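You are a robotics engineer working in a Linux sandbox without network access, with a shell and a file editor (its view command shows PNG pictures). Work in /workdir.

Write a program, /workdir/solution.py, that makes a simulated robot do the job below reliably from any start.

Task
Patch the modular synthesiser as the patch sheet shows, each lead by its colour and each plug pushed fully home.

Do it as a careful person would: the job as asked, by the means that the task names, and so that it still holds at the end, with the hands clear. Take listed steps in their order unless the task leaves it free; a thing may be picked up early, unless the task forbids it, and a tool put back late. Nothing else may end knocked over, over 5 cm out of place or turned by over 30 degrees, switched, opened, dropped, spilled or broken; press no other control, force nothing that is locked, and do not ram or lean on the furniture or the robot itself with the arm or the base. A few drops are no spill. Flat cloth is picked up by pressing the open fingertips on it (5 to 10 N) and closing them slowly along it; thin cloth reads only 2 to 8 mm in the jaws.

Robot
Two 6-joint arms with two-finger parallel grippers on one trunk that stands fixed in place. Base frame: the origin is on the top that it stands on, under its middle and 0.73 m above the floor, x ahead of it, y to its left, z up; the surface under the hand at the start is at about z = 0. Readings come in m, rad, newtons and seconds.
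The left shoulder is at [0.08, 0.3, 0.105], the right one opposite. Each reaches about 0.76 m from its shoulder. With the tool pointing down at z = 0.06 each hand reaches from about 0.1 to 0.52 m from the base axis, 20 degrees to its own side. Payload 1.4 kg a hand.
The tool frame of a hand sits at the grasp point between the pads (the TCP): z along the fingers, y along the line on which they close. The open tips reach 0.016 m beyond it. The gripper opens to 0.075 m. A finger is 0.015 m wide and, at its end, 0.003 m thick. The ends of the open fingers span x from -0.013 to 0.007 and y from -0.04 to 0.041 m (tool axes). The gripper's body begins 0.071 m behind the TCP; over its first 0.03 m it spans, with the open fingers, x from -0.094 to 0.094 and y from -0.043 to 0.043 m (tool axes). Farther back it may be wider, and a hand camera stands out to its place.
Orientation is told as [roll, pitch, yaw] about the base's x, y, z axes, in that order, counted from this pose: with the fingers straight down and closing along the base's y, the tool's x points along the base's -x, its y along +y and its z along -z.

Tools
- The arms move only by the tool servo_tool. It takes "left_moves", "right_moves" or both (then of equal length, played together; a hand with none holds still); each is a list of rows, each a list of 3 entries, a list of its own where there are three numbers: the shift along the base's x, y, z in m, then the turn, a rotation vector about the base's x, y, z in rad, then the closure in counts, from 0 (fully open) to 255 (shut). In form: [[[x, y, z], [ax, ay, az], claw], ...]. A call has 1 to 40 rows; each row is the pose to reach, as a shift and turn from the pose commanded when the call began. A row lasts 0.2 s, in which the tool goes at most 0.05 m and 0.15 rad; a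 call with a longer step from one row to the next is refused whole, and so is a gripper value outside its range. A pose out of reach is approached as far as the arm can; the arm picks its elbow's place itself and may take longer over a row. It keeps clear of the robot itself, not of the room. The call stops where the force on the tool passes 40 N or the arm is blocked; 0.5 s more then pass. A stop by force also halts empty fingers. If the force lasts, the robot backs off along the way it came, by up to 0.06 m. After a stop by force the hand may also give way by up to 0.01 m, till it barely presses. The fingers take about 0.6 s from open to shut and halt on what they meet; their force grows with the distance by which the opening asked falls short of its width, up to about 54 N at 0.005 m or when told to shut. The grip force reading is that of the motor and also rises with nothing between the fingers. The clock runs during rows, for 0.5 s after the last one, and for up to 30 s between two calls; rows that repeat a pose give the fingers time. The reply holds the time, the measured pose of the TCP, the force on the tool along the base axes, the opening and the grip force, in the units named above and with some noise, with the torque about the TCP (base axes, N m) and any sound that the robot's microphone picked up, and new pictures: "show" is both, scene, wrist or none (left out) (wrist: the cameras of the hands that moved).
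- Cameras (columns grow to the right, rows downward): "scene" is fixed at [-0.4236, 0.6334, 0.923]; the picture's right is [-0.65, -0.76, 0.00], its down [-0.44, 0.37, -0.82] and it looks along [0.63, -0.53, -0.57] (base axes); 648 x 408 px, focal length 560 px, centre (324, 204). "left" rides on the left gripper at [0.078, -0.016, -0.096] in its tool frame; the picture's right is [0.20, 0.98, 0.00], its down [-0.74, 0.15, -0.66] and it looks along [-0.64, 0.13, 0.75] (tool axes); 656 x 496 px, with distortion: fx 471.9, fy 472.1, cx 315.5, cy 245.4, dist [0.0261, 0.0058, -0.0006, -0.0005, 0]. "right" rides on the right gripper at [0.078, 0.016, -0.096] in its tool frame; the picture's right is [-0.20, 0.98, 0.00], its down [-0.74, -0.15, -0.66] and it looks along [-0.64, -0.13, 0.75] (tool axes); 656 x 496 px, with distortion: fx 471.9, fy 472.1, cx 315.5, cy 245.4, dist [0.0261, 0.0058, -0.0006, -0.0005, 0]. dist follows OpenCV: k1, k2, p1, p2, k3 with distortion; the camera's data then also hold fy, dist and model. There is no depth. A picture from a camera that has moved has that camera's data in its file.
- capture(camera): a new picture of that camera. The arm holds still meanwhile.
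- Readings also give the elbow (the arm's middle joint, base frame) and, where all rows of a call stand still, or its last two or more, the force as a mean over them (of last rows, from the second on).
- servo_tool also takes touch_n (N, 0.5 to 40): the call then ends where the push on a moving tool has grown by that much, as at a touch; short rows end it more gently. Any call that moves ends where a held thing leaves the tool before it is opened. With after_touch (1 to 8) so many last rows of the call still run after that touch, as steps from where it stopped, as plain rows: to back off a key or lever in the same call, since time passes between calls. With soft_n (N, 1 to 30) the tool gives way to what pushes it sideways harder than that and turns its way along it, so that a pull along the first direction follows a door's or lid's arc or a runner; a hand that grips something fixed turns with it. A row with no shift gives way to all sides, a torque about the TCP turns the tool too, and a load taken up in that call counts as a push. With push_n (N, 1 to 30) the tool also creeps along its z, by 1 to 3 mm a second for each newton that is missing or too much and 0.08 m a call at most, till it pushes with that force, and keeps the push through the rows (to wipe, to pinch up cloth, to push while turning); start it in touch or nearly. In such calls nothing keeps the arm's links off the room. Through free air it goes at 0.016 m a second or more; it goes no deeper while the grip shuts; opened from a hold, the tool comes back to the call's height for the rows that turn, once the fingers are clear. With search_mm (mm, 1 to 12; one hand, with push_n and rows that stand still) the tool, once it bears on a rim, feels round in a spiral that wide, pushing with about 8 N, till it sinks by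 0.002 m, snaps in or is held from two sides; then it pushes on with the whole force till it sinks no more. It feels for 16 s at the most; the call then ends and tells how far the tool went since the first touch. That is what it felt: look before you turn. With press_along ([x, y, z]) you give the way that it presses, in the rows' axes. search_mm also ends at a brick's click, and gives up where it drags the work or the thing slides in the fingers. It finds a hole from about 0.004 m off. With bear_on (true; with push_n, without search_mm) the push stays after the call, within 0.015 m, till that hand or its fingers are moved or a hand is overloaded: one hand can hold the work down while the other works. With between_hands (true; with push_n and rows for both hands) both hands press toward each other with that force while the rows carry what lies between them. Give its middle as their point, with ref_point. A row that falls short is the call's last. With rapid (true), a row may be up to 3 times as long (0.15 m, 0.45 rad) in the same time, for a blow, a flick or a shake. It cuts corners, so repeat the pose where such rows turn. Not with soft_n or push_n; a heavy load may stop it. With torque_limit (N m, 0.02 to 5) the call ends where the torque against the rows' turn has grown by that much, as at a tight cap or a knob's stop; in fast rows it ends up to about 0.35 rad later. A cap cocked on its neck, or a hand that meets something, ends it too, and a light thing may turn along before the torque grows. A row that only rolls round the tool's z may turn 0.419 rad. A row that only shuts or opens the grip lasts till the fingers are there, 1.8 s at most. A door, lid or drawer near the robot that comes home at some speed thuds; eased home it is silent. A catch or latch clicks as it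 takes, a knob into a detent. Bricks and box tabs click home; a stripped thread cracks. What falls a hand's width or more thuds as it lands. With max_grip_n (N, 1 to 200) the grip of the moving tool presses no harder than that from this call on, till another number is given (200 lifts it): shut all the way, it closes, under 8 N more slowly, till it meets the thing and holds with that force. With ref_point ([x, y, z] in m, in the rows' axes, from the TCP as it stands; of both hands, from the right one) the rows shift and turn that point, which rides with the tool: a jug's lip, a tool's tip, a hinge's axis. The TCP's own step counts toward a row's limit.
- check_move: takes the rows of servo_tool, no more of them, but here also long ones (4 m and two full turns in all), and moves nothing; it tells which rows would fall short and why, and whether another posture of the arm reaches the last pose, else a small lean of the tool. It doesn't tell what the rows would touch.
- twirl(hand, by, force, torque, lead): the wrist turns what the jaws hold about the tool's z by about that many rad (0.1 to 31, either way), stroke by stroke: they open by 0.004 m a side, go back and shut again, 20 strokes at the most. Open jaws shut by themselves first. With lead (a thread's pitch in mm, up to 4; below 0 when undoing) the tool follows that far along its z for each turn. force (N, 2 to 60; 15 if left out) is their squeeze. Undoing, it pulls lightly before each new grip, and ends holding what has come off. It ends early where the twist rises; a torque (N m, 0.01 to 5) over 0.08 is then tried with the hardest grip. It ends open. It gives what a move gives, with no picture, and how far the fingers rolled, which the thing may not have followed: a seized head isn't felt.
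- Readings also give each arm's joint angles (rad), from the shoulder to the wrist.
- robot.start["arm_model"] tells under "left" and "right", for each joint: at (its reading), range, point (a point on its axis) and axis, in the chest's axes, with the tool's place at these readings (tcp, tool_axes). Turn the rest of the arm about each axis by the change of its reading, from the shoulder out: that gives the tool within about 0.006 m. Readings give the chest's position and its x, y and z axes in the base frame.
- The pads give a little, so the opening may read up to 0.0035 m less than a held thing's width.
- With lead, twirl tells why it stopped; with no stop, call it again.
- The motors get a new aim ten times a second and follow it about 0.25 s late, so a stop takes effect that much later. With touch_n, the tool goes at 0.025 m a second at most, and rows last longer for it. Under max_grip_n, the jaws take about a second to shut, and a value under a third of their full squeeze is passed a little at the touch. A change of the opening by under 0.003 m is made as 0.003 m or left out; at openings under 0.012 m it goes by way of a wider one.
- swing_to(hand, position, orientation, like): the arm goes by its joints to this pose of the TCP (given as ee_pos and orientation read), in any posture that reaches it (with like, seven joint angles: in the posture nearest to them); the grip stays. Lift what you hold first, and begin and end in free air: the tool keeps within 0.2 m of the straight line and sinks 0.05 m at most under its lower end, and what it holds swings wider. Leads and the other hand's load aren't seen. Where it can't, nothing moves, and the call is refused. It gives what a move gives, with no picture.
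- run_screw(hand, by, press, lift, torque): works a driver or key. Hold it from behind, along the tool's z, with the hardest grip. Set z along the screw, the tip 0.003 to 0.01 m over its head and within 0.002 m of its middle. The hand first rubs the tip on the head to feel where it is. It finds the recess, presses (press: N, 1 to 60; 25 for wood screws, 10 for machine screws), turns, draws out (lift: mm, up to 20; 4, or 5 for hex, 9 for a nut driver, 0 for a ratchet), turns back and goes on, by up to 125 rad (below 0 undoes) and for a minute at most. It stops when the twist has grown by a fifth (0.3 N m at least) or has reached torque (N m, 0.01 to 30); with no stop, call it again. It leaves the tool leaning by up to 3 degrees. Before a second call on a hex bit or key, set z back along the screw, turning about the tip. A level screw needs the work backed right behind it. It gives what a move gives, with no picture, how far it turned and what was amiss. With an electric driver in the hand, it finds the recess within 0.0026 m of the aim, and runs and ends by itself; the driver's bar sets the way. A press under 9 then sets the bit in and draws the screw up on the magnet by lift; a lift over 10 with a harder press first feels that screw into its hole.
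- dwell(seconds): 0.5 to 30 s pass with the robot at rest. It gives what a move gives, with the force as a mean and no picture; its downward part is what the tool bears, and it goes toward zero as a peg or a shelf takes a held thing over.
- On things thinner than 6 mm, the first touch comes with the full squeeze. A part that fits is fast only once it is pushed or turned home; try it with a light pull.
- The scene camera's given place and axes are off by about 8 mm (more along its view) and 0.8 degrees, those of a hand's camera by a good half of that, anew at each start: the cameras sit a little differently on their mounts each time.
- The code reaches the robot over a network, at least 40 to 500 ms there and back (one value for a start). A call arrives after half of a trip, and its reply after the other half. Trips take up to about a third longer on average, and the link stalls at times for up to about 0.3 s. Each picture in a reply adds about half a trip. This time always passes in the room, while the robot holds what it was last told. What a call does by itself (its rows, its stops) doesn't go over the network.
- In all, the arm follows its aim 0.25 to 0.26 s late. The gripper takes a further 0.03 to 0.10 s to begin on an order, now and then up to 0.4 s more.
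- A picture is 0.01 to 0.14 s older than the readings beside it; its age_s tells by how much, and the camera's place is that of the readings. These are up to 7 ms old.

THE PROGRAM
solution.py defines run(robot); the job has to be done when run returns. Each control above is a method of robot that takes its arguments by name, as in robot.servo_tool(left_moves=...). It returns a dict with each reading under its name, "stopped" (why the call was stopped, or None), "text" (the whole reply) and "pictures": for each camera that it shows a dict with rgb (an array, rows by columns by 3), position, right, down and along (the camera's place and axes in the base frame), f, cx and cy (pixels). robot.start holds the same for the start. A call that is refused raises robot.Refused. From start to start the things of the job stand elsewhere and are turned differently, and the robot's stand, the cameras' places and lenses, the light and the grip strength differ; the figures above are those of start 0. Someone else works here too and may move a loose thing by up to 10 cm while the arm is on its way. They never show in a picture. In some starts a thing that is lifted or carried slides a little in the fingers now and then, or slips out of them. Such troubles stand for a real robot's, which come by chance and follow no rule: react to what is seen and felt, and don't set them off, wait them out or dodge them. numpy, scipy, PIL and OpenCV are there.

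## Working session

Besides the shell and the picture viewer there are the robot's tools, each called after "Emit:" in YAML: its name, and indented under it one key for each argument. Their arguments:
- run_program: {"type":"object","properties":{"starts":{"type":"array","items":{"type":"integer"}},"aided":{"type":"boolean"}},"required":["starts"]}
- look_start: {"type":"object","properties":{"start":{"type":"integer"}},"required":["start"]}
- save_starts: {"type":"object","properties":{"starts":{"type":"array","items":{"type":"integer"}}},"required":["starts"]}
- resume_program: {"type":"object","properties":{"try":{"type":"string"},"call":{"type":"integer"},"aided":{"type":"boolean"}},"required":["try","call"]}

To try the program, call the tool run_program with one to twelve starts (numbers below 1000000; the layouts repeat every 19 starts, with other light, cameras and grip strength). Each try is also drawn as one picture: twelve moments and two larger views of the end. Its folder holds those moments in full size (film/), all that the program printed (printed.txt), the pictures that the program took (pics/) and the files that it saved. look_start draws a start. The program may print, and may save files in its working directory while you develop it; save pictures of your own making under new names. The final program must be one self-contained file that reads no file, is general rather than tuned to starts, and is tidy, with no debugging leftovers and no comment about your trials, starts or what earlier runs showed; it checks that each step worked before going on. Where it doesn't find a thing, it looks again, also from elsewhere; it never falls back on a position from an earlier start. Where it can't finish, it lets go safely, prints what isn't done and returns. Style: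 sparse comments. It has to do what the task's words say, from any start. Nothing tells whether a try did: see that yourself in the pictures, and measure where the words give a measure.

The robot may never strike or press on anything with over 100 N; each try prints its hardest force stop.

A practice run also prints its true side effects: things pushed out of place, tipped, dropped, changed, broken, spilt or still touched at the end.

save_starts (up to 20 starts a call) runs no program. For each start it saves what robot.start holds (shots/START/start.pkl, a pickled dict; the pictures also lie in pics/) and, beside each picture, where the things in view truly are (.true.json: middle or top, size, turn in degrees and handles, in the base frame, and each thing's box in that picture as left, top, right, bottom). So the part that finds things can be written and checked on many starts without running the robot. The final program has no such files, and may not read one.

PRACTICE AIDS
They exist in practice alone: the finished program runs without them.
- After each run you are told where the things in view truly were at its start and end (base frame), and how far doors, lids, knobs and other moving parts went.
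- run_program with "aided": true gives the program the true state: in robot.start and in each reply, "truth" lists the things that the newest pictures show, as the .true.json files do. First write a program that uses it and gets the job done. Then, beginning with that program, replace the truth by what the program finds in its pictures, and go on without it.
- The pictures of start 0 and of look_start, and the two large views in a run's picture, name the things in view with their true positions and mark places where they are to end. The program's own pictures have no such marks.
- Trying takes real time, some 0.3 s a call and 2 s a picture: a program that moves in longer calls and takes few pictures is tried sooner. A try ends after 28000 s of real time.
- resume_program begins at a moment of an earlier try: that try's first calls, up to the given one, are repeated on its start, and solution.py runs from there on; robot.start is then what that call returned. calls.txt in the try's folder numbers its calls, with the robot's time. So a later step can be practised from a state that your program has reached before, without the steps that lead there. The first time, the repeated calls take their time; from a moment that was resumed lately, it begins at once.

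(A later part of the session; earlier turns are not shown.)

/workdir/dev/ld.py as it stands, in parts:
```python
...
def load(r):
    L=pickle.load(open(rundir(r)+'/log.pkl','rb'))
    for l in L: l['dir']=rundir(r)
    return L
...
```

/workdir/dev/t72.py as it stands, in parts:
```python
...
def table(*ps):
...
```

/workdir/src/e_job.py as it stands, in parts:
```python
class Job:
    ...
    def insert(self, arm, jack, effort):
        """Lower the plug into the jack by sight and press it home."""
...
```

View /workdir/runs/040_start75/film.png

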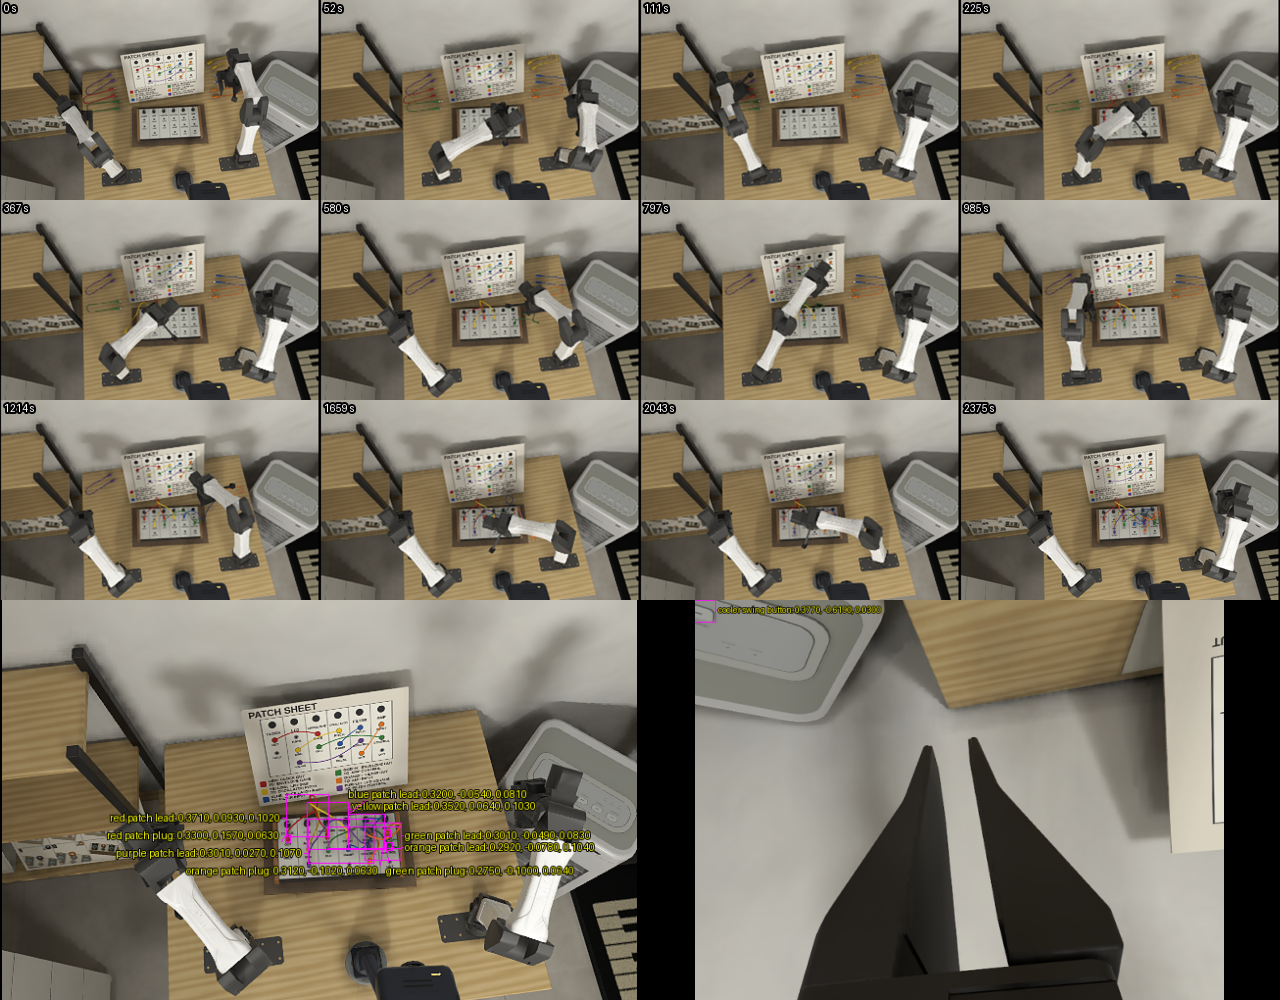

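```bash
cd /workdir && ls runs/040_start75 | grep -v "^ck" ; ls runs/040_start75/film; grep -n "left the tool" -B3 -A2 runs/040_start75/notes.txt | cut -c1-150 | grep -v RESYNC | head -60; cat dev/t74.py
```

```text
calls.txt
film
film.png
log.pkl
mov.pkl
notes.txt
pics
printed.txt
solution.py
00_0s.png
01_52s.png
02_111s.png
03_225s.png
04_367s.png
05_580s.png
06_797s.png
07_985s.png
08_1214s.png
09_1659s.png
10_2043s.png
11_2375s.png
149-[92 c294 t566] gripped p=[ 292.5 -239.3   17.6] z=[ 0.27 -0.1  -0.96] F=[-0.3  1.5  2.6] open=0.0105 gf=53.7
150-[93 c296 t568] hold [ 3.  -0.6 16.5] [77.8  1. ] 33.5 [1. 1. 1. 0. 0.] 0.0105 
151-[94 c298 t575] wipe (0.045, array([ 5., 13.])) 26 found [-2.2 -0.4 -1.9]
152:[94 c301 t585] said stopped in row 14 (right hand): the held thing left the tool; the commanded pose is now the measured one []
154-[94 c301 t585]    wiped [ 49.3 -13.4  -2.5] 8.5 [0.1 0.3 0.7] 18.9 0.0
--
166-[103 c324 t640]    low (array([-9.1, 37.7, -0.2]), np.float64(-10.5), np.float64(0.0)) [ 1.6 -2.2  8.6]
167-[104 c327 t647]    low (array([-11.5,  25.4,   3.3]), np.float64(-10.9), np.float64(0.0)) [ 2.6 -0.4  6.3]
168-[104 c328 t650]    retreat
169:[104 c330 t654] said stopped in row 7 (right hand): the held thing left the tool; the commanded pose is now the measured one ['heard: pop']
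171-[104 c330 t654] TRAVEL FAILED 0.03124 0.007
--
218-[133 c418 t851] gripped p=[409.5 -24.2  24.6] z=[-0.17 -0.25 -0.95] F=[ 3.7 -4.5  2.5] open=0.0105 gf=53.0
219-[134 c421 t855] hold [ 2.8  0.9 16.7] [103.8   1.5] 31.7 [1. 1. 1. 0. 0.] 0.0105 
220-[135 c423 t861] wipe (0.045, array([ 5., 20.])) 26 found [-0.3  1.8 -2.3]
221:[135 c426 t871] said stopped in row 15 (left hand): the held thing left the tool; the commanded pose is now the measured one []
223-[135 c426 t871]    wiped [49.3 10.5 -6.3] 6.6 [ 0.6  0.6 -0.1] 11.5 0.0
--
234-[142 c446 t905] gripped p=[382.7 235.2  19.7] z=[-0.1  -0.27 -0.96] F=[0.5 1.4 5.2] open=0.0105 gf=52.6
235-[143 c448 t906] hold [10.8  0.2 13.1] [90.9 -1. ] 37 [1. 1. 1. 0. 0.] 0.0105 
236-[144 c450 t911] wipe (0.0, array([ 5., 20.])) 26 found [-2.9 -0.3 -1.5]
237:[144 c453 t921] said stopped in row 14 (left hand): the held thing left the tool; the commanded pose is now the measured one []
239-[144 c453 t921]    wiped [ 1.5 12.  -3.5] 9.3 [ 1.1  0.5 -0.8] 12.8 0.0
--
249-[151 c472 t952] hold [ 3.2  0.4 12.1] [75.7 -0.2] 38 [1. 1. 1. 0. 0.] 0.0105 
250-[152 c474 t956] wipe (0.0, array([ 5., 20.])) 26 found [-3.4 -0.3 -2. ]
251-[152 c477 t965]    wiped [-3.3  8.5 -2.9] 5.8 [1.  1.5 0.6] 4.4 0.0116
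252:[152 c478 t966] said stopped in row 2 (left hand): the held thing left the tool; the commanded pose is now the measured one []
254-[153 c479 t966] hold [ 1.2 -1.2 26.3] [33.3 -2.1] 17.1 [0.  0.  0.  0.8 1. ] 0.0 
--
366-[212 c694 t1345] gripped p=[ 390.8 -170.7   24.7] z=[-0.05 -0.38 -0.92] F=[-0.3  0.3  5.2] open=0.0105 gf=53.2
367-[213 c696 t1346] hold [ 9.4 -0.5 19.5] [66.  -1.5] 35.5 [1. 1. 1. 0. 0.] 0.0105 
368-[214 c698 t1352] wipe (0.045, array([ 5., 13.])) 26 found [-2.1 -1.  -1.8]
369:[214 c701 t1362] said stopped in row 13 (right hand): the held thing left the tool; the commanded pose is now the measured one []
371-[214 c701 t1362]    wiped [ 46.1 -13.8  -2.3] 9.1 [ 0.1 -0.5  0.1] 17.3 0.0
--
380-[219 c717 t1394] gripped p=[ 345.2 -172.3   19.9] z=[-0.18  0.38 -0.91] F=[-3.4 -3.   2.9] open=0.0105 gf=52.6
381-[220 c719 t1396] hold [10.3 -0.4 12.8] [78.9  0.8] 39.2 [1. 1. 1. 0. 0.] 0.0105 
382-[221 c721 t1400] wipe (0.045, array([ 5., 13.])) 26 found [-1.4 -0.8 -1.7]
383:[221 c724 t1411] said stopped in row 14 (right hand): the held thing left the tool; the commanded pose is now the measured one []
385-[221 c724 t1411]    wiped [ 48.7 -14.2  -3.2] 7.1 [-0.5 -0.5  0.4] 20.0 0.0
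import subprocess,re,sys,numpy as np
sys.path.insert(0,'/workdir/dev');from t72 import table
S=subprocess.run(['python3','dev/s.py',*sys.argv[1:]],capture_output=True,text=True).stdout
R=np.array([[int(m[1]),int(m[2]),int(m[3]),'snap' not in m[4],'P31' in m[4] and 'snap' not in m[4]] for m in re.finditer(r'\((-?\d+),(-?\d+),(\d+)°[^)]*\) I\d+az([^(\n]*)',S)])
for name,k,e in(('z',1,[0,14,17,19,21,23,25,40]),('slant',2,[0,27,30,33,36,39,42,60])):
    print(name,*[f"{a}:{R[m,3].sum()}({R[m,4].sum()})/{m.sum()}" for a,b in zip(e,e[1:]) for m in [(R[:,k]>=a)&(R[:,k]<b)]],sep='  ')
T=table(*sys.argv[1:]);T=T[(T[:,2]>52)&(T[:,5]>10.35)];ok=T[:,8]==0
s=np.radians(T[:,2]);ax=np.c_[np.sin(s),np.cos(s)];c=[-3,12]+T[:,3:4]*ax+T[:,4:5]*np.c_[-np.cos(s),np.sin(s)]
u=(c-14.6*ax-[-5,16])@[0.81,0.59]
for a,b in zip([-30,-15,-13,-11.5,-10,-8.5,-7],[-15,-13,-11.5,-10,-8.5,-7,10]):
    m=(u>=a)&(u<b);print('tail',a,f"{T[m,8].sum():.0f}/{m.sum()}",T[m&ok,9:13].mean(0),T[m&ok,9:13].std(0))
import collections
for key in sorted({(r,s) for r,s in T[:,:2]}):
    m=(T[:,0]==key[0])&(T[:,1]==key[1])
    if m.sum()>8: print(f"{key[1]:.0f}:{T[m,8].sum():.0f}/{m.sum()} {np.median(T[m&ok,11]):.0f}°",end='  ')
```

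```bash
cd /workdir && grep -h "wiped" runs/040_start75/notes.txt | cut -c1-150; echo; grep -h "wiped" runs/040_start70/notes.txt | cut -c1-150; grep -n "insert green 14" -A22 runs/040_start75/notes.txt | cut -c1-170
```

```text
[29 c70 t135]    wiped [-0.1  8.6 -3.1] 5.7 [0.5 2.9 0.5] 4.6 0.0116
[42 c111 t199]    wiped [-2.6  9.4 -4.9] 6.3 [ 2.9  1.7 -0.8] 5.0 0.0116
[56 c170 t338]    wiped [-1.8  9.  -4.7] 5.6 [3.1 1.9 0.7] 3.6 0.0116
[68 c208 t398]    wiped [-1.9  8.6 -3.8] 6 [ 3.1  1.1 -0.4] 5.1 0.0116
[82 c263 t517]    wiped [ 43.1 -11.1  -4.9] 6.3 [ 4.9 -0.9  1.6] 5.5 0.0116
[94 c301 t585]    wiped [ 49.3 -13.4  -2.5] 8.5 [0.1 0.3 0.7] 18.9 0.0
[116 c368 t734]    wiped [44.8 -8.9 -3.3] 6.4 [ 4.9 -1.3  0.5] 4.1 0.0116
[135 c426 t871]    wiped [49.3 10.5 -6.3] 6.6 [ 0.6  0.6 -0.1] 11.5 0.0
[144 c453 t921]    wiped [ 1.5 12.  -3.5] 9.3 [ 1.1  0.5 -0.8] 12.8 0.0
[152 c477 t965]    wiped [-3.3  8.5 -2.9] 5.8 [1.  1.5 0.6] 4.4 0.0116
[159 c499 t1007]    wiped [-1.6  8.8 -3.5] 5.7 [3.2 2.3 0.3] 3.5 0.0116
[161 c506 t1023]    wiped [-3.2  8.7 -5.1] 4.6 [-2.3  7.5 -3.3] 4.5 0.0116
[163 c513 t1041]    wiped [-1.9  8.  -6.2] 4.3 [-0.3  7.8 -4.1] 4.3 0.0112
[174 c549 t1118]    wiped [43.7 -9.7 -3.3] 6.1 [ 1.1 -3.2  1.1] 5.0 0.0116
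[214 c701 t1362]    wiped [ 46.1 -13.8  -2.3] 9.1 [ 0.1 -0.5  0.1] 17.3 0.0
[221 c724 t1411]    wiped [ 48.7 -14.2  -3.2] 7.1 [-0.5 -0.5  0.4] 20.0 0.0
[228 c748 t1468]    wiped [-0.2  8.5 -4.1] 5.7 [3.9 1.4 0.7] 5.3 0.0116
[244 c803 t1565]    wiped [-2.5  9.3 -4.3] 5.9 [ 3.4  2.3 -0.3] 5.4 0.0116
[256 c841 t1639]    wiped [44.8 -9.9 -3.3] 5.8 [ 3.  -1.3  0.6] 4.8 0.0116
[267 c877 t1706]    wiped [43.5 -9.6 -3.2] 6.7 [ 2.7 -2.5  0.8] 5.4 0.0116
[346 c1148 t2200]    wiped [ 44.  -12.5  -5. ] 7 [ 0.8 -4.9 -0.2] 4.7 0.0116

[28 c68 t127]    wiped [41.2 10.5 -7.2] 0.3 [-0.5  3.4 -1.2] 5.3 0.0115
[58 c165 t266]    wiped [39.4 10.5 -5. ] -0.1 [3.3 1.2 0.6] 5.7 0.0115
[96 c279 t474]    wiped [38.8 11.1 -5.4] 0.1 [ 3.2  1.7 -1.8] 3.9 0.0115
[110 c326 t546]    wiped [45.1 10.6 -5.2] 0.7 [ 4.4  0.6 -0.4] 5.3 0.0112
[123 c380 t665]    wiped [-0.9 -9.7 -2.4] 5.8 [-0.8 -0.1  0.4] 4.0 0.0115
[146 c449 t773]    wiped [ -2.6 -10.1  -3.1] 6.3 [ 3.4 -2.6 -0.9] 5.4 0.0115
[180 c546 t933]    wiped [ -1.3 -10.2  -3.4] 5.7 [ 1.1 -0.6 -0.7] 5.4 0.0115
[214 c637 t1070]    wiped [ -1.  -10.   -2.9] 6 [ 5.1 -2.   1.3] 5.6 0.0115
[237 c706 t1197]    wiped [38.9 11.3 -6.2] 0.1 [ 4.4  0.  -0.1] 5.1 0.0115
[250 c746 t1268]    wiped [41.6 10.5 -5. ] 0.1 [-2.1  4.7 -2.2] 5.1 0.0115
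[259 c789 t1359]    wiped [ -1.4 -10.   -4. ] 5.9 [ 2.6 -1.5 -0.4] 5.6 0.0115
[285 c873 t1510]    wiped [ -1.4 -10.3  -2.3] 6.5 [ 2.7 -0.6 -1.2] 5.1 0.0115
132:[83 c267 t525] insert green 14 az -29.5 tip [ 9.8 -0.5 41. ]
133-[84 c268 t525]    off [-2.3  1.4 23.6]  tilt 0.5 shift [-0.6 -1.6 -0.7] [-1.8 -4.4 -3.3] [0. 0. 0. 0. 0. 0.]
134-[85 c270 t527]    off [-0.4  4.4 13.3]  tilt 0.9 shift [ 0.3 -2.3 -0.8] [-0.6 -0.3  0.8] [0. 0. 0. 0. 0. 0.]
135-[86 c272 t529]    off [-0.1  0.3  8.8]  tilt 0.2 shift [ 0.3 -2.4 -0.7] [-2.8 -1.4  0.4] [0. 0. 0. 0. 0. 0.]
136-[87 c274 t531]    off [-0.3 -0.2  2.1]  tilt 0.2 shift [-0.3 -1.7 -0.6] [0.1 1.2 1.7] [-0.1 -0.1 -0.1  0.1 -0.  -0. ]
137-[87 c275 t533]    landed [ 0.8 -0.5 -3.7] [-0.2  0.7  1.9]
138-[88 c277 t534]    off [ 0.7 -0.3 -4.4] DOWN tilt 0.4 shift [-1.3 -1.3 -1.3] [0.6 0.1 3.1] [-0.1 -0.1 -0.1  0.1 -0.  -0. ]
139-[88 c278 t536]    press 15 [ 1.7  1.1 11.4]
140-[88 c279 t538] said  ['heard: snap']
141-[88 c279 t538]    press 22 [-0.1 -0.7 17.5]
142-[88 c282 t543] OK real 832.4 cpu 82.43
143-[88 c282 t543] CHECKPOINT 282 green
144-[89 c284 t546] find green [ 250.2 -205.5    0. ] True [(array([ 296.9, -244. ,   10. ]), np.float64(-50.3), np.float64(0.0))] []
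145-[90 c286 t552] hover x cost 1.114 68 [ 0.37 -0.09 -0.92] skew 12 (array([  22.5, -274.1,  -46.2]), array([ 3.5,  1.1, -4.2]), np.float64(-54.0), np.float64(0.0))
146-[91 c288 t555] hover x cost 1.589 76 [ 0.24 -0.17 -0.96] skew -0 (array([  23.1, -275.7,  -46.2]), array([ 0.5, -1.6,  0. ]), np.float64(-53.6), np.float64(0.0))
147-[92 c292 t562]    low (array([ 0. , -0.4, -0.2]), np.float64(0.2), np.float64(0.0)) [-2.7  0.6 11.5]
148-[92 c293 t565]    staged [ 299.2 -244.1    5.9] [0.5 0.4 2.5] 0.0156
149-[92 c294 t566] gripped p=[ 292.5 -239.3   17.6] z=[ 0.27 -0.1  -0.96] F=[-0.3  1.5  2.6] open=0.0105 gf=53.7
150-[93 c296 t568] hold [ 3.  -0.6 16.5] [77.8  1. ] 33.5 [1. 1. 1. 0. 0.] 0.0105 
151-[94 c298 t575] wipe (0.045, array([ 5., 13.])) 26 found [-2.2 -0.4 -1.9]
152-[94 c301 t585] said stopped in row 14 (right hand): the held thing left the tool; the commanded pose is now the measured one []
153-[94 c301 t585] RESYNC 26.6 [0.1 0.3 0.7]
154-[94 c301 t585]    wiped [ 49.3 -13.4  -2.5] 8.5 [0.1 0.3 0.7] 18.9 0.0
--
272:[164 c516 t1051] insert green 14 az 9.6 tip [ 8.6  0.4 32.1]
273-[165 c517 t1051]    off [-3.8  0.5 21.4]  tilt 0.7 shift [ 1.9 -0.2  2.9] [ 0.3 -1.6  1.9] [0. 0. 0. 0. 0. 0.]
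274-[166 c519 t1053]    off [-2.7 -2.3  8.5]  tilt 0.4 shift [3.7 0.6 2.7] [ 0.6 -3.4  0.9] [0. 0. 0. 0. 0. 0.]
275-[167 c521 t1055]    off [-1.8  0.7  0.9]  tilt 0.6 shift [4.  0.7 3.1] [ 0.9 -7.1  2.3] [-0.1 -0.2  0.  -0.2 -0.  -0.1]
276-[168 c523 t1057]    off [-0.1 -1.1  5.9]  tilt 0.4 shift [3.6 0.9 2.5] [-1.3  3.3 -0.6] [-0.2 -0.1  0.2 -0.3 -0.  -0.2]
277-[168 c524 t1059]    landed [ 0.1 -1.2 -0.9] [-0.3 -3.   1.8]
278-[169 c526 t1061]    off [-0.7 -0.2 -3.5] DOWN tilt 0.2 shift [2.3 0.1 1.3] [-1.   2.2  3. ] [-0.2 -0.1  0.2 -0.3 -0.  -0.2]
279-[169 c527 t1063]    press 15 [ 0.3  2.  11.2]
280-[169 c528 t1065] said  ['heard: snap']
281-[169 c528 t1065]    press 22 [ 0.2  3.7 18.5]
282-[169 c531 t1071] OK real 1633 cpu 174.1
283-[169 c531 t1071] CHECKPOINT 531 blue
284-[170 c534 t1080] find blue [ 553.3 -290.9    5.8] True [(array([ 513. , -279.7,    5.8]), np.float64(68.6), np.float64(0.0)), (array([ 552.7, -288.4,    5.8]), np.flo
285-[171 c536 t1087] hover x cost 1.027 68 [ 0.37 -0.   -0.93] skew -12 (array([ 240. , -296.3,  -46.2]), array([ 2.2, -0.7,  0. ]), np.float64(75.3), np.float64(0.0))
286-[172 c540 t1094]    low (array([ 4.3,  0.8, -3.4]), np.float64(4.8), np.float64(0.0)) [-1.2  0.7  3.4]
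287-[172 c541 t1096] gripped p=[ 511.2 -287.1   13.1] z=[ 0.22  0.32 -0.92] F=[-1.  -0.6  4.4] open=0.0105 gf=53.3
288-[173 c543 t1098] hold [ 7.  -0.3 16.8] [64.3 -0.3] 35.9 [1. 1. 1. 0. 0.] 0.0105 
289-[174 c546 t1108] wipe (0.045, array([ 5., 13.])) 26 found [-3.2  0.1 -1.7]
290-[174 c549 t1118]    wiped [43.7 -9.7 -3.3] 6.1 [ 1.1 -3.2  1.1] 5.0 0.0116
291-[175 c551 t1120] hold [-1.7 -0.9 26.5] [21.9  1. ] 35.6 [1. 1. 1. 0. 0.] 0.0105 
292-[175 c553 t1127] insert blue 10 az -29.4 tip [ 8.3 -0.5 51.4]
293-[176 c554 t1127]    off [-2.1 -1.4 26. ]  tilt 0.5 shift [-0.9 -1.2 -1.6] [-2.3 -3.8 -2.9] [0. 0. 0. 0. 0. 0.]
294-[177 c556 t1129]    off [ 2.2  4.6 13.6]  tilt 0.8 shift [-0.2 -2.  -1.9] [0.7 0.2 1.5] [0. 0. 0. 0. 0. 0.]
```

```bash
cd /workdir && python3 dev/t74.py 040; echo; echo; python3 dev/t74.py 036 037 040 | head -2; cat dev/t72.py | head -40; python3 - <<'E'
import glob,pickle,numpy as np,collections
Z=[]
for f in sorted(glob.glob('runs/0[23]*/log.pkl')):
    try:L=pickle.load(open(f,'rb'))
    except Exception as e: continue
    if not L or not L[-1].get('truth'): continue
    for t in L[-1]['truth']:
        if 'plug' in t['name'] and 0.06<t['centre'][2]<0.075 and t.get('tilt',0)<10: Z.append(round(t['centre'][2],4))
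print(sorted(collections.Counter(Z).items()))
E
```

```text
z  0:0(0)/1  14:1(0)/3  17:0(0)/6  19:0(0)/9  21:2(1)/26  23:6(5)/37  25:4(4)/31
slant  0:1(0)/29  27:2(2)/31  30:6(6)/30  33:1(1)/14  36:3(1)/8  39:0(0)/0  42:0(0)/1
tail -30 0/0 [nan nan nan nan] [nan nan nan nan]
tail -15 0/2 [-8.1 15.3 40.8 10.4] [1.2 2.9 3.2 0. ]
tail -13 0/1 [-4.7 18.5 32.7 10.5] [0. 0. 0. 0.]
tail -11.5 0/1 [-1.8 14.3 23.  10.7] [0. 0. 0. 0.]
tail -10 1/13 [-3.6 20.3 31.7 10.6] [2.2 2.4 3.9 0.2]
tail -8.5 2/25 [-3.5 22.8 32.3 10.5] [2.  2.1 6.4 0.3]
tail -7 5/59 [-2.3 24.1 27.1 10.6] [1.3 2.  3.9 0.1]
66:1/12 29°  69:0/12 30°  70:0/12 31°  71:0/12 27°  73:1/13 27°  74:0/10 30°  75:6/19 30°  91:0/11 28°  

z  0:2(1)/5  14:5(1)/19  17:7(2)/45  19:6(4)/63  21:5(4)/62  23:8(7)/69  25:7(5)/41
slant  0:4(0)/39  27:3(2)/48  30:13(12)/84  33:10(5)/65  36:5(3)/43  39:3(1)/20  42:2(1)/5
import re,sys,glob,numpy as np
np.set_printoptions(precision=1,suppress=True,linewidth=200)
def table(*ps):
  rows=[]
  for f in sorted(sum((glob.glob(f'/workdir/runs/{p}*/notes.txt') for p in ps),[])):
    N=open(f).read().split('\n');h=None
    def H(n):
        m=re.search(r'\] hold \[(.*?)\] \[(.*?)\] (\S+) \[.*?\] (\S+)',n)
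        return m and [*map(float,m[1].split()),float(m[2].split()[0]),float(m[4])*1e3]
    for i,n in enumerate(N):
        h=H(n) or h
        m=re.search(r'\] wipe \((\S+), array\(\[(.*?)\]\)\) (\S+) found \[',n)
        if m:
            w=[x for x in N[i+1:i+5] if 'wiped' in x];a=[H(x) for x in N[i+1:i+8] if H(x)]
            if not w or not a: continue
            s=np.radians(h[3]);d=np.array([h[0]+3,h[2]-12])
            rows.append([int(f.split('/')[-2][:3]),int(f.split('start')[1].split('/')[0]),h[3],d@[np.sin(s),np.cos(s)],d@[-np.cos(s),np.sin(s)],h[4],*map(float,m[2].split(',')),a[0][4]<9.5,a[0][0],a[0][2],a[0][3],a[0][4],int(n[1:].split()[0])])
  return np.array(rows)
if __name__=='__main__':
    T=table(*sys.argv[1:]);print(len(T),T[:,8].sum())
    for name,k,edges in (('run',0,range(28,45)),('slant',2,[30,50,56,60,64,68,72,78,84,100]),('along',3,[-9,0,2,4,5,6,7,9,20]),('out',4,[-9,-2,0,1,2,3,4,6,20]),('open',5,[8,10.35,10.55,10.65,10.75,10.85,12]),('obl',6,[0,6,13,21,50]),('first',7,[0,6,12,14,17,19.9,21])):
        print(name,*[f"{a}:{T[m,8].sum():.0f}/{m.sum()}" for a,b in zip(edges,edges[1:]) for m in [(T[:,k]>=a)&(T[:,k]<b)] if m.any()],sep='  ')
    for a,b in ((50,60),(60,66),(66,72),(72,80),(80,100)):
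        for r in (T[:,0]<37,T[:,0]>=37):
            m=(T[:,2]>=a)&(T[:,2]<b)&r;k=m&(T[:,8]==0);print(a,f"{T[m,8].sum():.0f}/{m.sum()}",'after',T[k,9:13].mean(0),T[k,9:13].std(0),end='   ')
        print()
[(0.061, 3), (0.062, 4), (0.063, 231), (0.064, 8), (0.066, 1), (0.07, 1)]/workdir/dev/t74.py:11: RuntimeWarning: Mean of empty slice.
  m=(u>=a)&(u<b);print('tail',a,f"{T[m,8].sum():.0f}/{m.sum()}",T[m&ok,9:13].mean(0),T[m&ok,9:13].std(0))
numpy/_core/_methods.py:136: RuntimeWarning: invalid value encountered in divide
  ret = um.true_divide(
numpy/_core/_methods.py:222: RuntimeWarning: Degrees of freedom <= 0 for slice
  ret = _var(a, axis=axis, dtype=dtype, out=out, ddof=ddof,
numpy/_core/_methods.py:180: RuntimeWarning: invalid value encountered in divide
  arrmean = um.true_divide(arrmean, div, out=arrmean,
numpy/_core/_methods.py:211: RuntimeWarning: invalid value encountered in divide
  ret = um.true_divide(
```

```bash
cd /workdir && python3 - <<'E'
import sys;sys.path.insert(0,'dev')
from t72 import *
T=table('040')
for name,k,edges in (('slant',2,[30,50,56,60,64,68,72,78,84,110]),('along',3,[-9,0,4,6,7,8,9,10,11,12,13,20]),('out',4,[-9,-2,0,1,2,3,4,6,20]),('open',5,[8,10.35,10.55,10.65,10.75,10.85,12])):
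    print(name,*[f"{a}:{T[m,8].sum():.0f}/{m.sum()}" for a,b in zip(edges,edges[1:]) for m in [(T[:,k]>=a)&(T[:,k]<b)] if m.any()],sep='  ')
print(T[T[:,8]>0])
ok=T[:,8]==0
for a,b in zip([-9,4,6,8,10,12],[4,6,8,10,12,20]):
    m=(T[:,3]>=a)&(T[:,3]<b)&ok&(T[:,2]>52);print(a,m.sum(),T[m,9:13].mean(0),T[m,9:13].std(0))
E
python3 dev/s.py 040 | grep "P31 (" | cut -c1-250
```

```text
slant  30:0/3  50:1/3  56:0/12  60:1/21  64:1/31  68:0/15  72:2/6  78:1/9  84:2/8
along  -9:0/2  0:0/5  4:1/11  6:2/14  7:1/23  8:1/19  9:0/13  10:0/7  11:0/8  12:0/3  13:3/3
out  -9:0/8  -2:2/13  0:1/8  1:3/29  2:0/15  3:1/9  4:1/15  6:0/11
open  8:0/4  10.35:6/29  10.55:1/35  10.65:1/25  10.75:0/11  10.85:0/4
[[ 40.   66.   62.1   8.2   0.3  10.7   5.   17.1   1.   -4.7   1.4  39.2   0.  208. ]
 [ 40.   73.   54.6   7.3   1.4  10.6   5.    9.6   1.  -12.5  -1.2  33.1   0.  110. ]
 [ 40.   75.   77.8   6.8   3.1  10.5   5.   13.    1.   -9.4  -1.   21.    0.   94. ]
 [ 40.   75.  103.8   4.5   5.9  10.5   5.   20.    1.  -12.5   3.2  22.7   0.  135. ]
 [ 40.   75.   90.9  13.8   1.3  10.5   5.   20.    1.  -11.2  -2.8  31.    0.  144. ]
 [ 40.   75.   75.7   6.   -1.4  10.5   5.   20.    1.    1.2  26.3  33.3   0.  152. ]
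 [ 40.   75.   66.   14.4   1.8  10.5   5.   13.    1.  -14.2  -1.   41.5   0.  214. ]
 [ 40.   75.   78.9  13.2  -1.8  10.5   5.   13.    1.  -14.1   1.3  33.2   0.  221. ]]
-9 4 [-6.2 18.  36.9 10.5] [2.1 3.7 4.5 0.1]
4 10 [-4.1 20.9 32.5 10.5] [1.7 2.6 3.5 0.3]
6 34 [-3.4 22.9 30.1 10.6] [1.5 2.7 3.  0.2]
8 31 [-2.2 23.5 28.9 10.6] [1.7 2.4 6.6 0.1]
10 15 [-1.3 24.7 23.5 10.6] [1.4 1.9 3.4 0.1]
12 3 [-2.3 27.6 27.5 10.6] [0.8 0.8 0.4 0.1]
362 blue p120 f H76/2 H84/2 l g10.6 (3,17,81°) W (-4,25,30°) I10az-30..... stir... @0.9 v-2 v-2.. @1.2 v-4 P31 (-2,22,29°) I10az-9.... stir... @1.1 v-4 P27 snap OK
362 green p119 f H68/1 l g10.6 (2,18,63°) W (-6,26,36°) I14az-30... @0.6 v-4 P31 (-6,25,33°) I14az-9.... stir... @1.2 v-4 P22 snap OK
426 green p139 f4 H60/3 l staged g10.6 (2,22,83°) W (-4,28,33°) I6az-30.... stir. @0.7 v-4 P31 (-2,24,32°) I6az-11... stir.. @0.8 v1 v1.. @0.6 v-3 v-7 P31 (-2,24,32°) I6az10... stir.. @0.4 v-2 v-8 P15 snap OK
528 blue p176 f H68/1 l staged g10.6 (5,17,64°) W (-2,23,30°) I10az-30..... stir.... stir... @0.7 v1 v1.. @0.7 v-3 v-7 P31 (-3,26,29°) I10az-10..... stir. @0.7 v-4 P15 snap OK
618 blue p209 f f H76/2 l staged g10.4 (4,20,64°) W (-2,26,30°) I8az-30... stir.. stir.. @1.9 v-4 P31 (-3,28,28°) I8az-9..... stir. @1.8 v-5 P22 snap OK
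771 orange p255 f H68/1 l g10.6 (4,17,67°) W (-2,24,28°) I12az-30..... @0.9 v-4 P31 (-2,24,27°) I12az-9... stir.. @0.3 v-4 P22 snap OK
```

```bash
cd /workdir && cat src/b_vision.py; cat dev/ed.py
```

```text
def disc(size):
    return cv2.getStructuringElement(cv2.MORPH_ELLIPSE, (size, size))


class View:
    """A picture, with the camera's place p and axes R in the base frame."""

    def __init__(self, picture, p, R, gains, fingers=()):
        self.p, self.R = p, R
        self.rgb = picture["rgb"].astype(np.float32) * np.float32(gains)
        self.f = picture["f"]
        self.K = np.array([[self.f, 0, picture["cx"]], [0, picture.get("fy", self.f), picture["cy"]], [0, 0, 1.0]])
        self.dist = np.array(picture.get("dist", np.zeros(5)), float)
        self.smooth = cv2.GaussianBlur(self.rgb, (0, 0), 0.7)
        self.grey = self.smooth.mean(2)
        self.hsv = cv2.cvtColor(self.smooth / 255, cv2.COLOR_RGB2HSV)
        self.glare = cv2.blur(picture["rgb"].max(2), (3, 3)) > 246
        self.hand = cv2.dilate(self.silhouettes(fingers), disc(5))

    def silhouettes(self, solids):
        mask = np.zeros(self.grey.shape, np.uint8)
        for points in solids:
            uv = self.pixels(points[self.depth(points) > 0.015])
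            if len(uv) > 2:
                cv2.fillConvexPoly(mask, cv2.convexHull(uv.round().astype(np.int32)), 1)
        return mask

    def rays(self, uv):
        flat = cv2.undistortPoints(np.asarray(uv, float).reshape(-1, 1, 2), self.K, self.dist).reshape(-1, 2)
        return np.c_[flat, np.ones(len(flat))] @ self.R.T

    def on_plane(self, uv, point, normal=UP):
        rays = self.rays(uv)
        return self.p + rays * ((point - self.p) @ normal / np.minimum(rays @ normal, -1e-3))[:, None]

    def depth(self, points):
        return (points - self.p) @ self.R[:, 2]

    def lens(self, local):
        z = np.maximum(local[..., 2], 1e-3)
        x, y = local[..., 0] / z, local[..., 1] / z
        k1, k2, p1, p2, k3 = self.dist
        r = np.minimum(x * x + y * y, 4)
        gain = 1 + r * (k1 + r * (k2 + r * k3))
        u = x * gain + 2 * p1 * x * y + p2 * (r + 2 * x * x)
        v = y * gain + p1 * (r + 2 * y * y) + 2 * p2 * x * y
        return np.stack([u * self.K[0, 0] + self.K[0, 2], v * self.K[1, 1] + self.K[1, 2]], -1)

    def pixels(self, points):
        return self.lens((points - self.p) @ self.R)

    def inside(self, uv, border=0):
        rows, columns = self.grey.shape
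        return ((uv >= border) & (uv <= np.array([columns, rows]) - 1 - border)).all(-1)

    def sees(self, points, border=5):
        uv = self.pixels(points)
        return (self.depth(points) > 0.03) & self.inside(uv, border) & (sample(self.hand, uv) < 0.5)

    def mask(self, colour, dimmest=0.1):
        low, high, least = COLOURS[colour]
        hue, saturation, value = cv2.split(self.hsv)
        beyond = (hue - low) % 360 - (high - low)
        sure = ((beyond < 0) & (saturation > least) & (value > dimmest)).astype(np.uint8)
        return sure | cv2.dilate(sure, np.ones((31, 31), np.uint8)) & (self.glare & (beyond < 4) & (saturation > 0.7 * least))

    def dark(self):
        return ((self.grey < 85) & (self.smooth.max(2) - self.smooth.min(2) < 22)).astype(np.uint8)


def sample(image, uv):
    flat = np.clip(uv, -9, 9999).astype(np.float32).reshape(-1, *np.atleast_2d(uv).shape[-2:])
    values = cv2.remap(image.astype(np.float32, copy=False), flat[..., 0], flat[..., 1], cv2.INTER_LINEAR)
    return values.reshape(np.shape(uv)[:-1] + image.shape[2:])


def find_fingertip(dark, near):
    """The end of the dark finger that comes into the picture from below."""
    u, v = np.round(near).astype(int)
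    window = cv2.morphologyEx(dark[v - 50:v + 70, u - 70:u + 70], cv2.MORPH_OPEN, np.ones((3, 3), np.uint8))
    labels = cv2.connectedComponents(window)[1]
    bottom = labels[-1][labels[-1] > 0]
    if not len(bottom):
        return None
    finger = labels == np.bincount(bottom).argmax()
    widths = finger.sum(1)
    top = np.argmax(widths > 0)
    if not 0 < top < 100 or not 7 < widths[top + 4] < 20 or not 15 < widths[top + 15] < 36:
        return None
    columns = np.nonzero(finger[top + 1:top + 5])[1]
    return np.array([u - 70 + columns.mean(), v - 50 + top + 0.5 - min(widths[top] / 7, 1)])


def find_rings(view):
    """Grey rings round a dark hole on a light ground: column, row and width in pixels."""
    ground = cv2.morphologyEx(cv2.GaussianBlur(view.grey, (0, 0), 1.2), cv2.MORPH_CLOSE, np.ones((71, 71), np.uint8))
    shade = view.grey / np.maximum(ground, 1)
    turns = np.linspace(0, 2 * np.pi, 32, endpoint=False)
    radii = np.linspace(0, 1.4, 29)
    rings = []
    for threshold in (0.8, 0.72, 0.62):
        for outline in cv2.findContours((shade < threshold).astype(np.uint8), cv2.RETR_LIST, cv2.CHAIN_APPROX_NONE)[0]:
            if not 16 < len(outline) < 260:
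                continue
            centre, (a, b), slant = cv2.fitEllipse(outline)
            if min(a, b) < max(3.5, 0.18 * max(a, b)) or abs(cv2.contourArea(outline) / (np.pi * a * b / 4) - 1) > 0.12:
                continue
            if any(norm(np.subtract(centre, ring[:2])) < ring[2] / 2 for ring in rings):
                continue
            spokes = np.c_[(a / 2 + 0.4) * np.cos(turns), (b / 2 + 0.4) * np.sin(turns)] @ yawed(rad(slant))[:2, :2].T
            profile = sample(shade, centre + spokes[:, None] * radii[:, None])
            core, band, outer = profile[:, :4].mean(), np.median(profile[:, 14:17]), np.median(profile[:, 25:])
            if core > band - 0.08 or band > outer - 0.15 or profile[:, 15].std() > 0.08 or profile[:, 25].std() > 0.09:
                continue
            edge = radii[16] + 0.05 * (np.clip((outer - profile[:, 16:26]) / (outer - band), 0, 1).sum(1) - 0.5)
            centre, size, _ = cv2.fitEllipse((centre + spokes * edge[:, None]).astype(np.float32))
            rings.append((*centre, max(size)))
    return np.array(rings).reshape(-1, 3)


def refine_pose(view, points, uv, R, t):
    turn, shift = cv2.solvePnPRefineLM(np.ascontiguousarray(points), np.ascontiguousarray(uv), view.K, view.dist,
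                                       rotvec(R).reshape(3, 1), t.reshape(3, 1).copy())
    return rot(turn.ravel()), shift.ravel()


def grid_matches(view, uv, origin, axes, scale=1.0, slack=1.2):
    """Ways to lay the jacks' pattern over marks that lie near a plane, fullest first: (jacks, marks, place, axes)."""
    if len(uv) < 4:
        return []
    spots = (view.on_plane(uv, origin, axes[:, 2]) - origin) @ axes @ [1, 1j, 0]
    pattern = JACKS * scale
    grid = pattern @ [1, 1j, 0]
    guesses = {}
    for a in spots:
        for turn in np.r_[(spots - a) / (1j * COLUMN), (spots - a) / ROW] / scale:
            if 0.7 < abs(turn) < 1.4 and abs(np.angle(turn)) < 0.75:
                for node in grid:
                    gaps = abs((a + (grid - node) * turn)[:, None] - spots)
                    hit = np.nonzero(gaps.min(1) < 0.011)[0]
                    if len(hit) >= 4:
                        guesses[tuple(hit), tuple(gaps.argmin(1)[hit])] = a - node * turn, np.angle(turn)
    found = {}
    for (hit, seen), (centre, yaw) in sorted(guesses.items(), key=lambda guess: -len(guess[0][0]))[:60]:
        R, t = view.R.T @ axes @ yawed(yaw), view.R.T @ (origin + axes @ [centre.real, centre.imag, 0] - view.p)
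        for tolerance in (6, 2 * slack, slack):
            R, t = refine_pose(view, pattern[list(hit)], uv[list(seen)], R, t)
            gaps = norm(view.lens(pattern @ R.T + t)[:, None] - uv, axis=2)
            hit = np.nonzero(gaps.min(1) < tolerance)[0]
            seen = gaps.argmin(1)[hit]
            if len(hit) < 4:
                break
        if len(hit) >= 4 and (view.R @ R)[:, 2] @ axes[:, 2] > 0.97:
            found[tuple(hit), tuple(seen)] = hit, seen, view.p + view.R @ t, view.R @ R
    return sorted(found.values(), key=lambda match: -len(match[0]))


def panel_rings(view):
    rings = find_rings(view)
    if not len(rings):
        return rings[:, :2]
    depths = view.depth(view.on_plane(rings[:, :2], PANEL_Z * UP))
    return rings[abs(rings[:, 2] * depths / view.f / 0.012 - 1) < 0.35, :2]


def read_sheet(view, origin, axes):
    """The drawing's place and axes and, if all of it is in view, the jacks of each colour."""
    size = 0.017 * view.f / view.depth(origin)
    marks, colours = list(find_rings(view)[:, :2]), {}
    for colour in COLOURS:
        dots = cv2.morphologyEx(view.mask(colour), cv2.MORPH_OPEN, disc(int(0.4 * size) | 1))
        for middle in cv2.connectedComponentsWithStats(dots)[3][1:]:
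            colours[len(marks)] = colour
            marks.append(middle)
    matches = grid_matches(view, np.array(marks), origin, axes, SHEET_SCALE, slack=2.5)
    if not matches or (len(matches) > 1 and len(matches[1][0]) == len(matches[0][0])):
        return None
    jacks, seen, p, R = matches[0]
    patch = {}
    for jack, mark in zip(jacks, seen):
        if mark in colours:
            patch.setdefault(colours[mark], []).append(int(jack))
    nodes = SHEET_SCALE * JACKS @ R.T + p
    dotted = sum(sample(view.mask(colour), view.pixels(nodes)) > 0.5 for colour in COLOURS).sum()
    whole = view.sees(nodes).all() and dotted == 2 * len(patch) and all(len(pair) == 2 for pair in patch.values())
    return p, R, patch if whole else {}


def stands_home(view, colour, jack):
    """Whether a plug of that colour is seen standing on the jack at that place with no gap under its body."""
    sight = view.p - jack
    rim = jack + [BODY_R * direction(heading(sight) + turn) for turn in (-0.6, -0.3, 0, 0.3, 0.6)]
    heights = np.r_[-0.002, 0.0026:0.008:0.001, 0.012:0.025:0.003]
    coloured = sample(view.mask(colour, 0.06), view.pixels(rim[:, None] + np.outer(heights, UP))) > 0.5
    feet = ~coloured[:, 0] & coloured[:, 1:7].all(1)
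    return angle_between(sight, UP) > rad(28) and feet.sum() > 1 and coloured[:, 7:].mean() > 0.5


def cable_under(view, tip):
    """Whether a cable seems to pass under the body of an upright plug whose pin ends there."""
    toward = unit(level(view.p - tip))
    columns = [aside * np.cross(UP, toward) + np.outer(np.linspace(-0.002, top, 16), UP)
               for aside, top in ((-0.009, 0.02), (-0.003, 0.012), (0.003, 0.012), (0.009, 0.02))]
    uv = view.pixels(tip + BODY_R * toward + columns)
    return any((sample(view.mask(colour), uv).sum(1) > 1).sum() > 1 for colour in COLOURS)


def local_mean(image, where, sigma):
    weight = where.astype(np.float32)
    total = cv2.GaussianBlur(image * weight[..., None], (0, 0), sigma)
    return total / (cv2.GaussianBlur(weight, (0, 0), sigma)[..., None] + 1e-6)


class Outline:
    """How far each pixel is covered by one colour, to fit plugs to."""

    def __init__(self, view, colour, dimmest=0.1):
        self.view, self.saturation = view, COLOURS[colour][2]
        self.mask = cv2.morphologyEx(view.mask(colour, dimmest), cv2.MORPH_OPEN, np.ones((2, 2), np.uint8), anchor=(0, 0))
        self.mask = cv2.morphologyEx(view.mask(colour, dimmest) & cv2.dilate(self.mask, disc(5)), cv2.MORPH_CLOSE, disc(5))
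        core, outside = cv2.erode(self.mask, disc(3)), cv2.dilate(self.mask, disc(7)) == 0
        behind = local_mean(view.rgb, outside, 2.0)
        span = local_mean(view.rgb, core, 2.0) - behind
        self.cover = np.clip(((view.smooth - behind) * span).sum(2) / ((span * span).sum(2) + 1), 0, 1)
        self.cover[outside] = 0
        self.cover[cv2.erode(core, disc(3)) > 0] = 1
        self.known = cv2.dilate(view.hand & (self.mask == 0), disc(5)) == 0

    def distance(self, uv, centre, axis):
        """How far outside a plug's silhouette these pixels lie."""
        across = unit(np.cross(axis, self.view.p - centre))
        turns = np.linspace(0, 2 * np.pi, 24, endpoint=False)
        circle = np.outer(np.cos(turns), across) + np.outer(np.sin(turns), np.cross(axis, across))
        nearest = np.inf
        for part in PLUG:
            rim = self.view.pixels(centre + part[:, :1, None] * axis + part[:, 1:, None] * circle).reshape(-1, 2)
            hull = rim[cv2.convexHull(rim.astype(np.float32), returnPoints=False).ravel()]
            normals = (np.roll(hull, -1, axis=0) - hull)[:, ::-1] * [1, -1]
            normals /= norm(normals, axis=1, keepdims=True) + 1e-12
            nearest = np.minimum(nearest, (uv @ normals.T - (hull * normals).sum(1)).max(1))
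        return nearest

    def band(self, centre, axis, reach, step):
        """The pixels near a plug's outline, their distance from it, and which of them can be seen."""
        ends = self.view.pixels(np.array([centre + 0.013 * axis, centre - 0.026 * axis]))
        extra = 1.3 * BODY_R * self.view.f / self.view.depth(centre) + reach
        low, high = np.clip([ends.min(0) - extra, ends.max(0) + extra], -100, 800).astype(int)
        uv = np.mgrid[low[0]:high[0] + 1:step, low[1]:high[1] + 1:step].reshape(2, -1).T
        uv = uv[((uv - ends[1]) @ (ends[0] - ends[1]) > 0) | (norm(uv - ends.mean(0), axis=1) < extra)]
        distance = self.distance(uv, centre, axis)
        uv, distance = uv[abs(distance) < reach], distance[abs(distance) < reach]
        seen = self.view.inside(uv)
        seen[seen] = self.known[uv[seen, 1], uv[seen, 0]]
        return uv, distance, seen

    def fit(self, pose_of, x, prior, blurs=(0.2, 0.12, 0.06, 0.03, 0.0)):
        """The parameters x whose plug, as pose_of gives it, fits the colour's edges best."""
        x = np.array(x, float)
        for blur in blurs:
            centre, axis = pose_of(x)
            if not 0.06 < self.view.depth(centre) < 0.8:
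                break
            soft = max(blur * 2 * BODY_R * self.view.f / self.view.depth(centre), 0.7)
            step = max(1, int(soft))
            uv, _, seen = self.band(centre, axis, 3 * soft + 1, step)
            uv = uv[seen]
            if len(uv) < 20:
                break
            cover = self.cover[uv[:, 1], uv[:, 0]]

            def residuals(y):
                model = 0.5 - 0.5 * np.tanh(self.distance(uv, *pose_of(y)) / (2 * soft))
                return np.r_[(model - cover) * step * 1.2 / np.sqrt(soft), prior(y)]

            for _ in range(3):
                r = residuals(x)
                J = np.array([(residuals(x + 1e-6 * e) - r) / 1e-6 for e in np.eye(len(x))]).T
                change = np.linalg.lstsq(J, -r, rcond=None)[0]
                x = next((x + k * change for k in (0.8, 0.3) if norm(residuals(x + k * change)) < norm(r)), x)
        return x

    def judge(self, centre, axis):
        """The share of a plug's outline that is in view, and the share of that which doesn't fit."""
        if not 0.06 < self.view.depth(centre) < 0.8:
            return 0.0, 1.0
        slack = max(0.0004 * self.view.f / self.view.depth(centre), 0.8)
        uv, distance, seen = self.band(centre, axis, 3.5 * slack, 1)
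        clear = seen & (abs(distance) > slack)
        if clear.sum() < 20:
            return 0.0, 1.0
        wrong = (self.cover[uv[clear, 1], uv[clear, 0]] > 0.5) != (distance[clear] < 0)
        middle, tail = self.view.pixels(np.array([centre, centre - 0.02 * axis]))
        crossed = (distance[clear] > 0) & ((uv[clear] - middle) @ (tail - middle) > 0)
        return seen.mean(), np.mean(wrong * np.where(crossed, 0.3, 1))

    def plugs(self, ignored):
        """The plugs in view, as (centre, axis toward the pin), and the places of what may be more of them."""
        view = self.view
        rows, columns = np.nonzero(self.mask)
        if not len(rows):
            return [], []
        uv = np.c_[columns, rows]
        thickness = cv2.distanceTransform(self.mask, cv2.DIST_L2, 5)[rows, columns]
        depths = np.minimum(view.depth(view.on_plane(uv, BODY_R * UP)), 0.5)
        vividness = (view.hsv[..., 1] + 0.2 * view.glare)[rows, columns]
        core = np.zeros_like(self.mask)
        core[rows, columns] = thickness * depths / view.f > 0.0043
        count, labels = cv2.connectedComponents(core & (ignored == 0))
        blobs = [(labels[rows, columns] == label, True) for label in range(1, count)]
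        plugs, hints = [], []
        while blobs:
            blob, whole = blobs.pop()
            widest = thickness[blob].max()
            part = blob & (thickness > 0.75 * widest)
            if part.sum() < 10 or vividness[part].mean() < self.saturation + 0.04:
                continue
            ray = view.rays(uv[part].mean(0))[0]
            middle = view.p + ray * min(BODY_R * view.f / widest, depths[part].mean())
            if middle[2] > 0.12 or view.depth(middle) > 0.48:
                continue
            azimuth = heading(np.linalg.eigh(np.cov(view.on_plane(uv[part], middle)[:, :2].T))[1][:, 1])
            plug = self.best_plug(middle if whole else view.p + ray * depths[part].mean(), azimuth, lying=not whole)
            if plug is None and whole:
                # It may be two plugs that lie against each other: try the blob's ends one by one.
                hints.append(view.p + ray * min(1.5 * view.depth(middle), depths[part].mean()))
                ends = [uv[blob].mean(0)]
                for _ in range(3):
                    ends.append(uv[blob][norm(uv[blob][:, None] - ends, axis=2).min(1).argmax()])
                    blobs.append((blob & (norm(uv - ends[-1], axis=1) * depths < 0.021 * view.f), False))
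            elif plug and all(norm(plug[0] - other[0]) > 0.011 for other in plugs):
                plugs.append(plug)
        return plugs, hints

    def misfit(self, uv, centre, axis):
        model = 0.5 - 0.5 * np.tanh(self.distance(uv, centre, axis) / 1.4)
        return ((model - self.cover[uv[:, 1], uv[:, 0]]) ** 2).sum()

    def best_plug(self, middle, azimuth, lying):
        def pose_of(x):
            return x[:3], direction(x[3], x[4])

        sight = unit(middle - self.view.p)
        across = unit(direction(azimuth) - sight * (direction(azimuth) @ sight))
        spread = [0.02, 0.02, 0.0005, 1, 0.01] if lying else [0.02, 0.02, 0.01, 1, 0.4]
        fits = []
        for turn in rad([25, -25, 155, -155]):
            axis = direction(azimuth + turn) if lying else across * np.cos(turn) + sight * np.sin(turn)
            guess = np.r_[middle, heading(axis), np.arcsin(axis[2])]
            plug = pose_of(self.fit(pose_of, guess, lambda x: (x - guess) / spread))
            seen, wrong = self.judge(*plug)
            least = 0.62 if self.view.sees(plug[0] + 0.016 * plug[1]) else 0.75
            if seen > least and wrong < (0.115 if lying else 0.065) and -0.02 < plug[0][2] < 0.12:
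                fits.append(plug)
        if not fits:
            return None
        uv, _, seen = self.band(*fits[0], 6, 1)
        self.dbg=[(round(self.misfit(uv[seen], *plug)),round(np.degrees(np.arcsin(plug[1][2])))) for plug in fits] #DBG
        return min(fits, key=lambda plug: self.misfit(uv[seen], *plug))


def in_hand(x):
    """A held plug's centre and axis in the tool's frame, from its place, its slant and its skew."""
    slant, skew = x[..., 3], x[..., 4]
    return x[..., :3], np.stack([np.sin(slant) * np.cos(skew), np.sin(skew), np.cos(slant) * np.cos(skew)], -1)


def plug_edges():
    """Points on a plug's edges: along, across and toward the camera, the normal along and across, and a weight."""
    half = [(s, 1.75, 0, 0, 1, 1.0) for s in np.linspace(18, 24, 5)] + [(s, 1.75, 0, 0, 1, -0.7) for s in (27.5, 29, 30.5)]
    half += [(26.7, 0.3, 0, 1, 0, 2.5), (25.9, 1.15, 0, 0.5, 0.87, 1.5)]
    half += [(s, 5.8, 0, 0, 1, 0.6) for s in np.linspace(-13, 12, 12)] + [(s, 6.35 + 0.155 * s, 0, 0, 1, 0.5) for s in (-17.5, -19.5, -21.5)]
    half += [(s, r, np.sqrt(5.8 ** 2 - r ** 2), np.sign(s), 0, weight) for s, weight in ((-14.6, 0.8), (12.8, 1.0)) for r in np.linspace(2.4, 5.2, 5)]
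    return np.vstack([np.array(half) * [0.001, 0.001 * side, 0.001, 1, side, 1] for side in (1, -1)])


EDGES = plug_edges()


def edge_strengths(view, image, centre, axis):
    """For many poses of a plug, how much the image's channels step across each point of its edges."""
    along, aside, toward, forward, sideways, _ = EDGES.T[..., None]
    centre, axis = centre[:, None], axis[:, None]
    across = np.cross(axis, view.p - centre)
    across /= norm(across, axis=2, keepdims=True)
    face_seen = ((view.p - centre) * axis).sum(2, keepdims=True) > along
    points = centre + along * axis + aside * across + toward * np.where(face_seen & (along > 0), -1, 1) * np.cross(across, axis)
    step = 0.0004 * (forward * axis + sideways * across)
    return sample(image, view.pixels(points - step)) - sample(image, view.pixels(points + step))


def fit_hold(view, image, p, R, slant):
    """The score and the hold (see in_hand) of the plug of about that slant whose edges fit the image best."""
    front = (EDGES[:, 0] > 0) & (EDGES[:, 2] > 0)
    guess = np.r_[-0.004, 0, 0.016, slant, 0]
    spread = np.diag([0.0035, 0.0005, 0.006, 0.08, 0.018])
    spread[:3, :3] = spread[:3, :3] @ rot([0, -slant, 0])
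    random = np.random.default_rng(0)
    trials = 1.3 * random.normal(size=(2500, 5))
    for width in 0.5 * 0.72 ** np.arange(11):
        centre, axis = in_hand(guess + trials @ spread)
        steps = edge_strengths(view, image, p + centre @ R.T, axis @ R.T)
        scores = (1 - 1.5 / (1.5 + norm(steps[..., :3], axis=2))) @ EDGES[:, 5] + 0.5 * steps[:, front, 3].sum(1)
        order = np.argsort(0.1 * (trials ** 2).sum(1) - scores)
        best = trials[order[:25]]
        trials = np.vstack([best, np.repeat(best, 24, axis=0) + width * random.normal(size=(600, 5)) * random.random((600, 5))
                            + 0.7 * (random.choice(best, 600) - random.choice(best, 600)) * (width < 0.3)])
    return scores[order[0]], guess + best[0] @ spread
def sub(f,a,b):
    f='/workdir/src/'+{'a':'a_geom','b':'b_vision','c':'c_arm','d':'d_scene','e':'e_job'}[f]+'.py' if len(f)==1 else f
    s=open(f).read(); assert s.count(a)==1,(f,a,s.count(a)); open(f,'w').write(s.replace(a,b))
def swap(f,start,end,b):
    f='/workdir/src/'+{'a':'a_geom','b':'b_vision','c':'c_arm','d':'d_scene','e':'e_job'}[f]+'.py' if len(f)==1 else f
    s=open(f).read(); assert s.count(start)==1,(f,start,s.count(start)); i=s.index(start); j=s.index(end,i+1) if end else len(s); open(f,'w').write(s[:i]+b+s[j:])
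```

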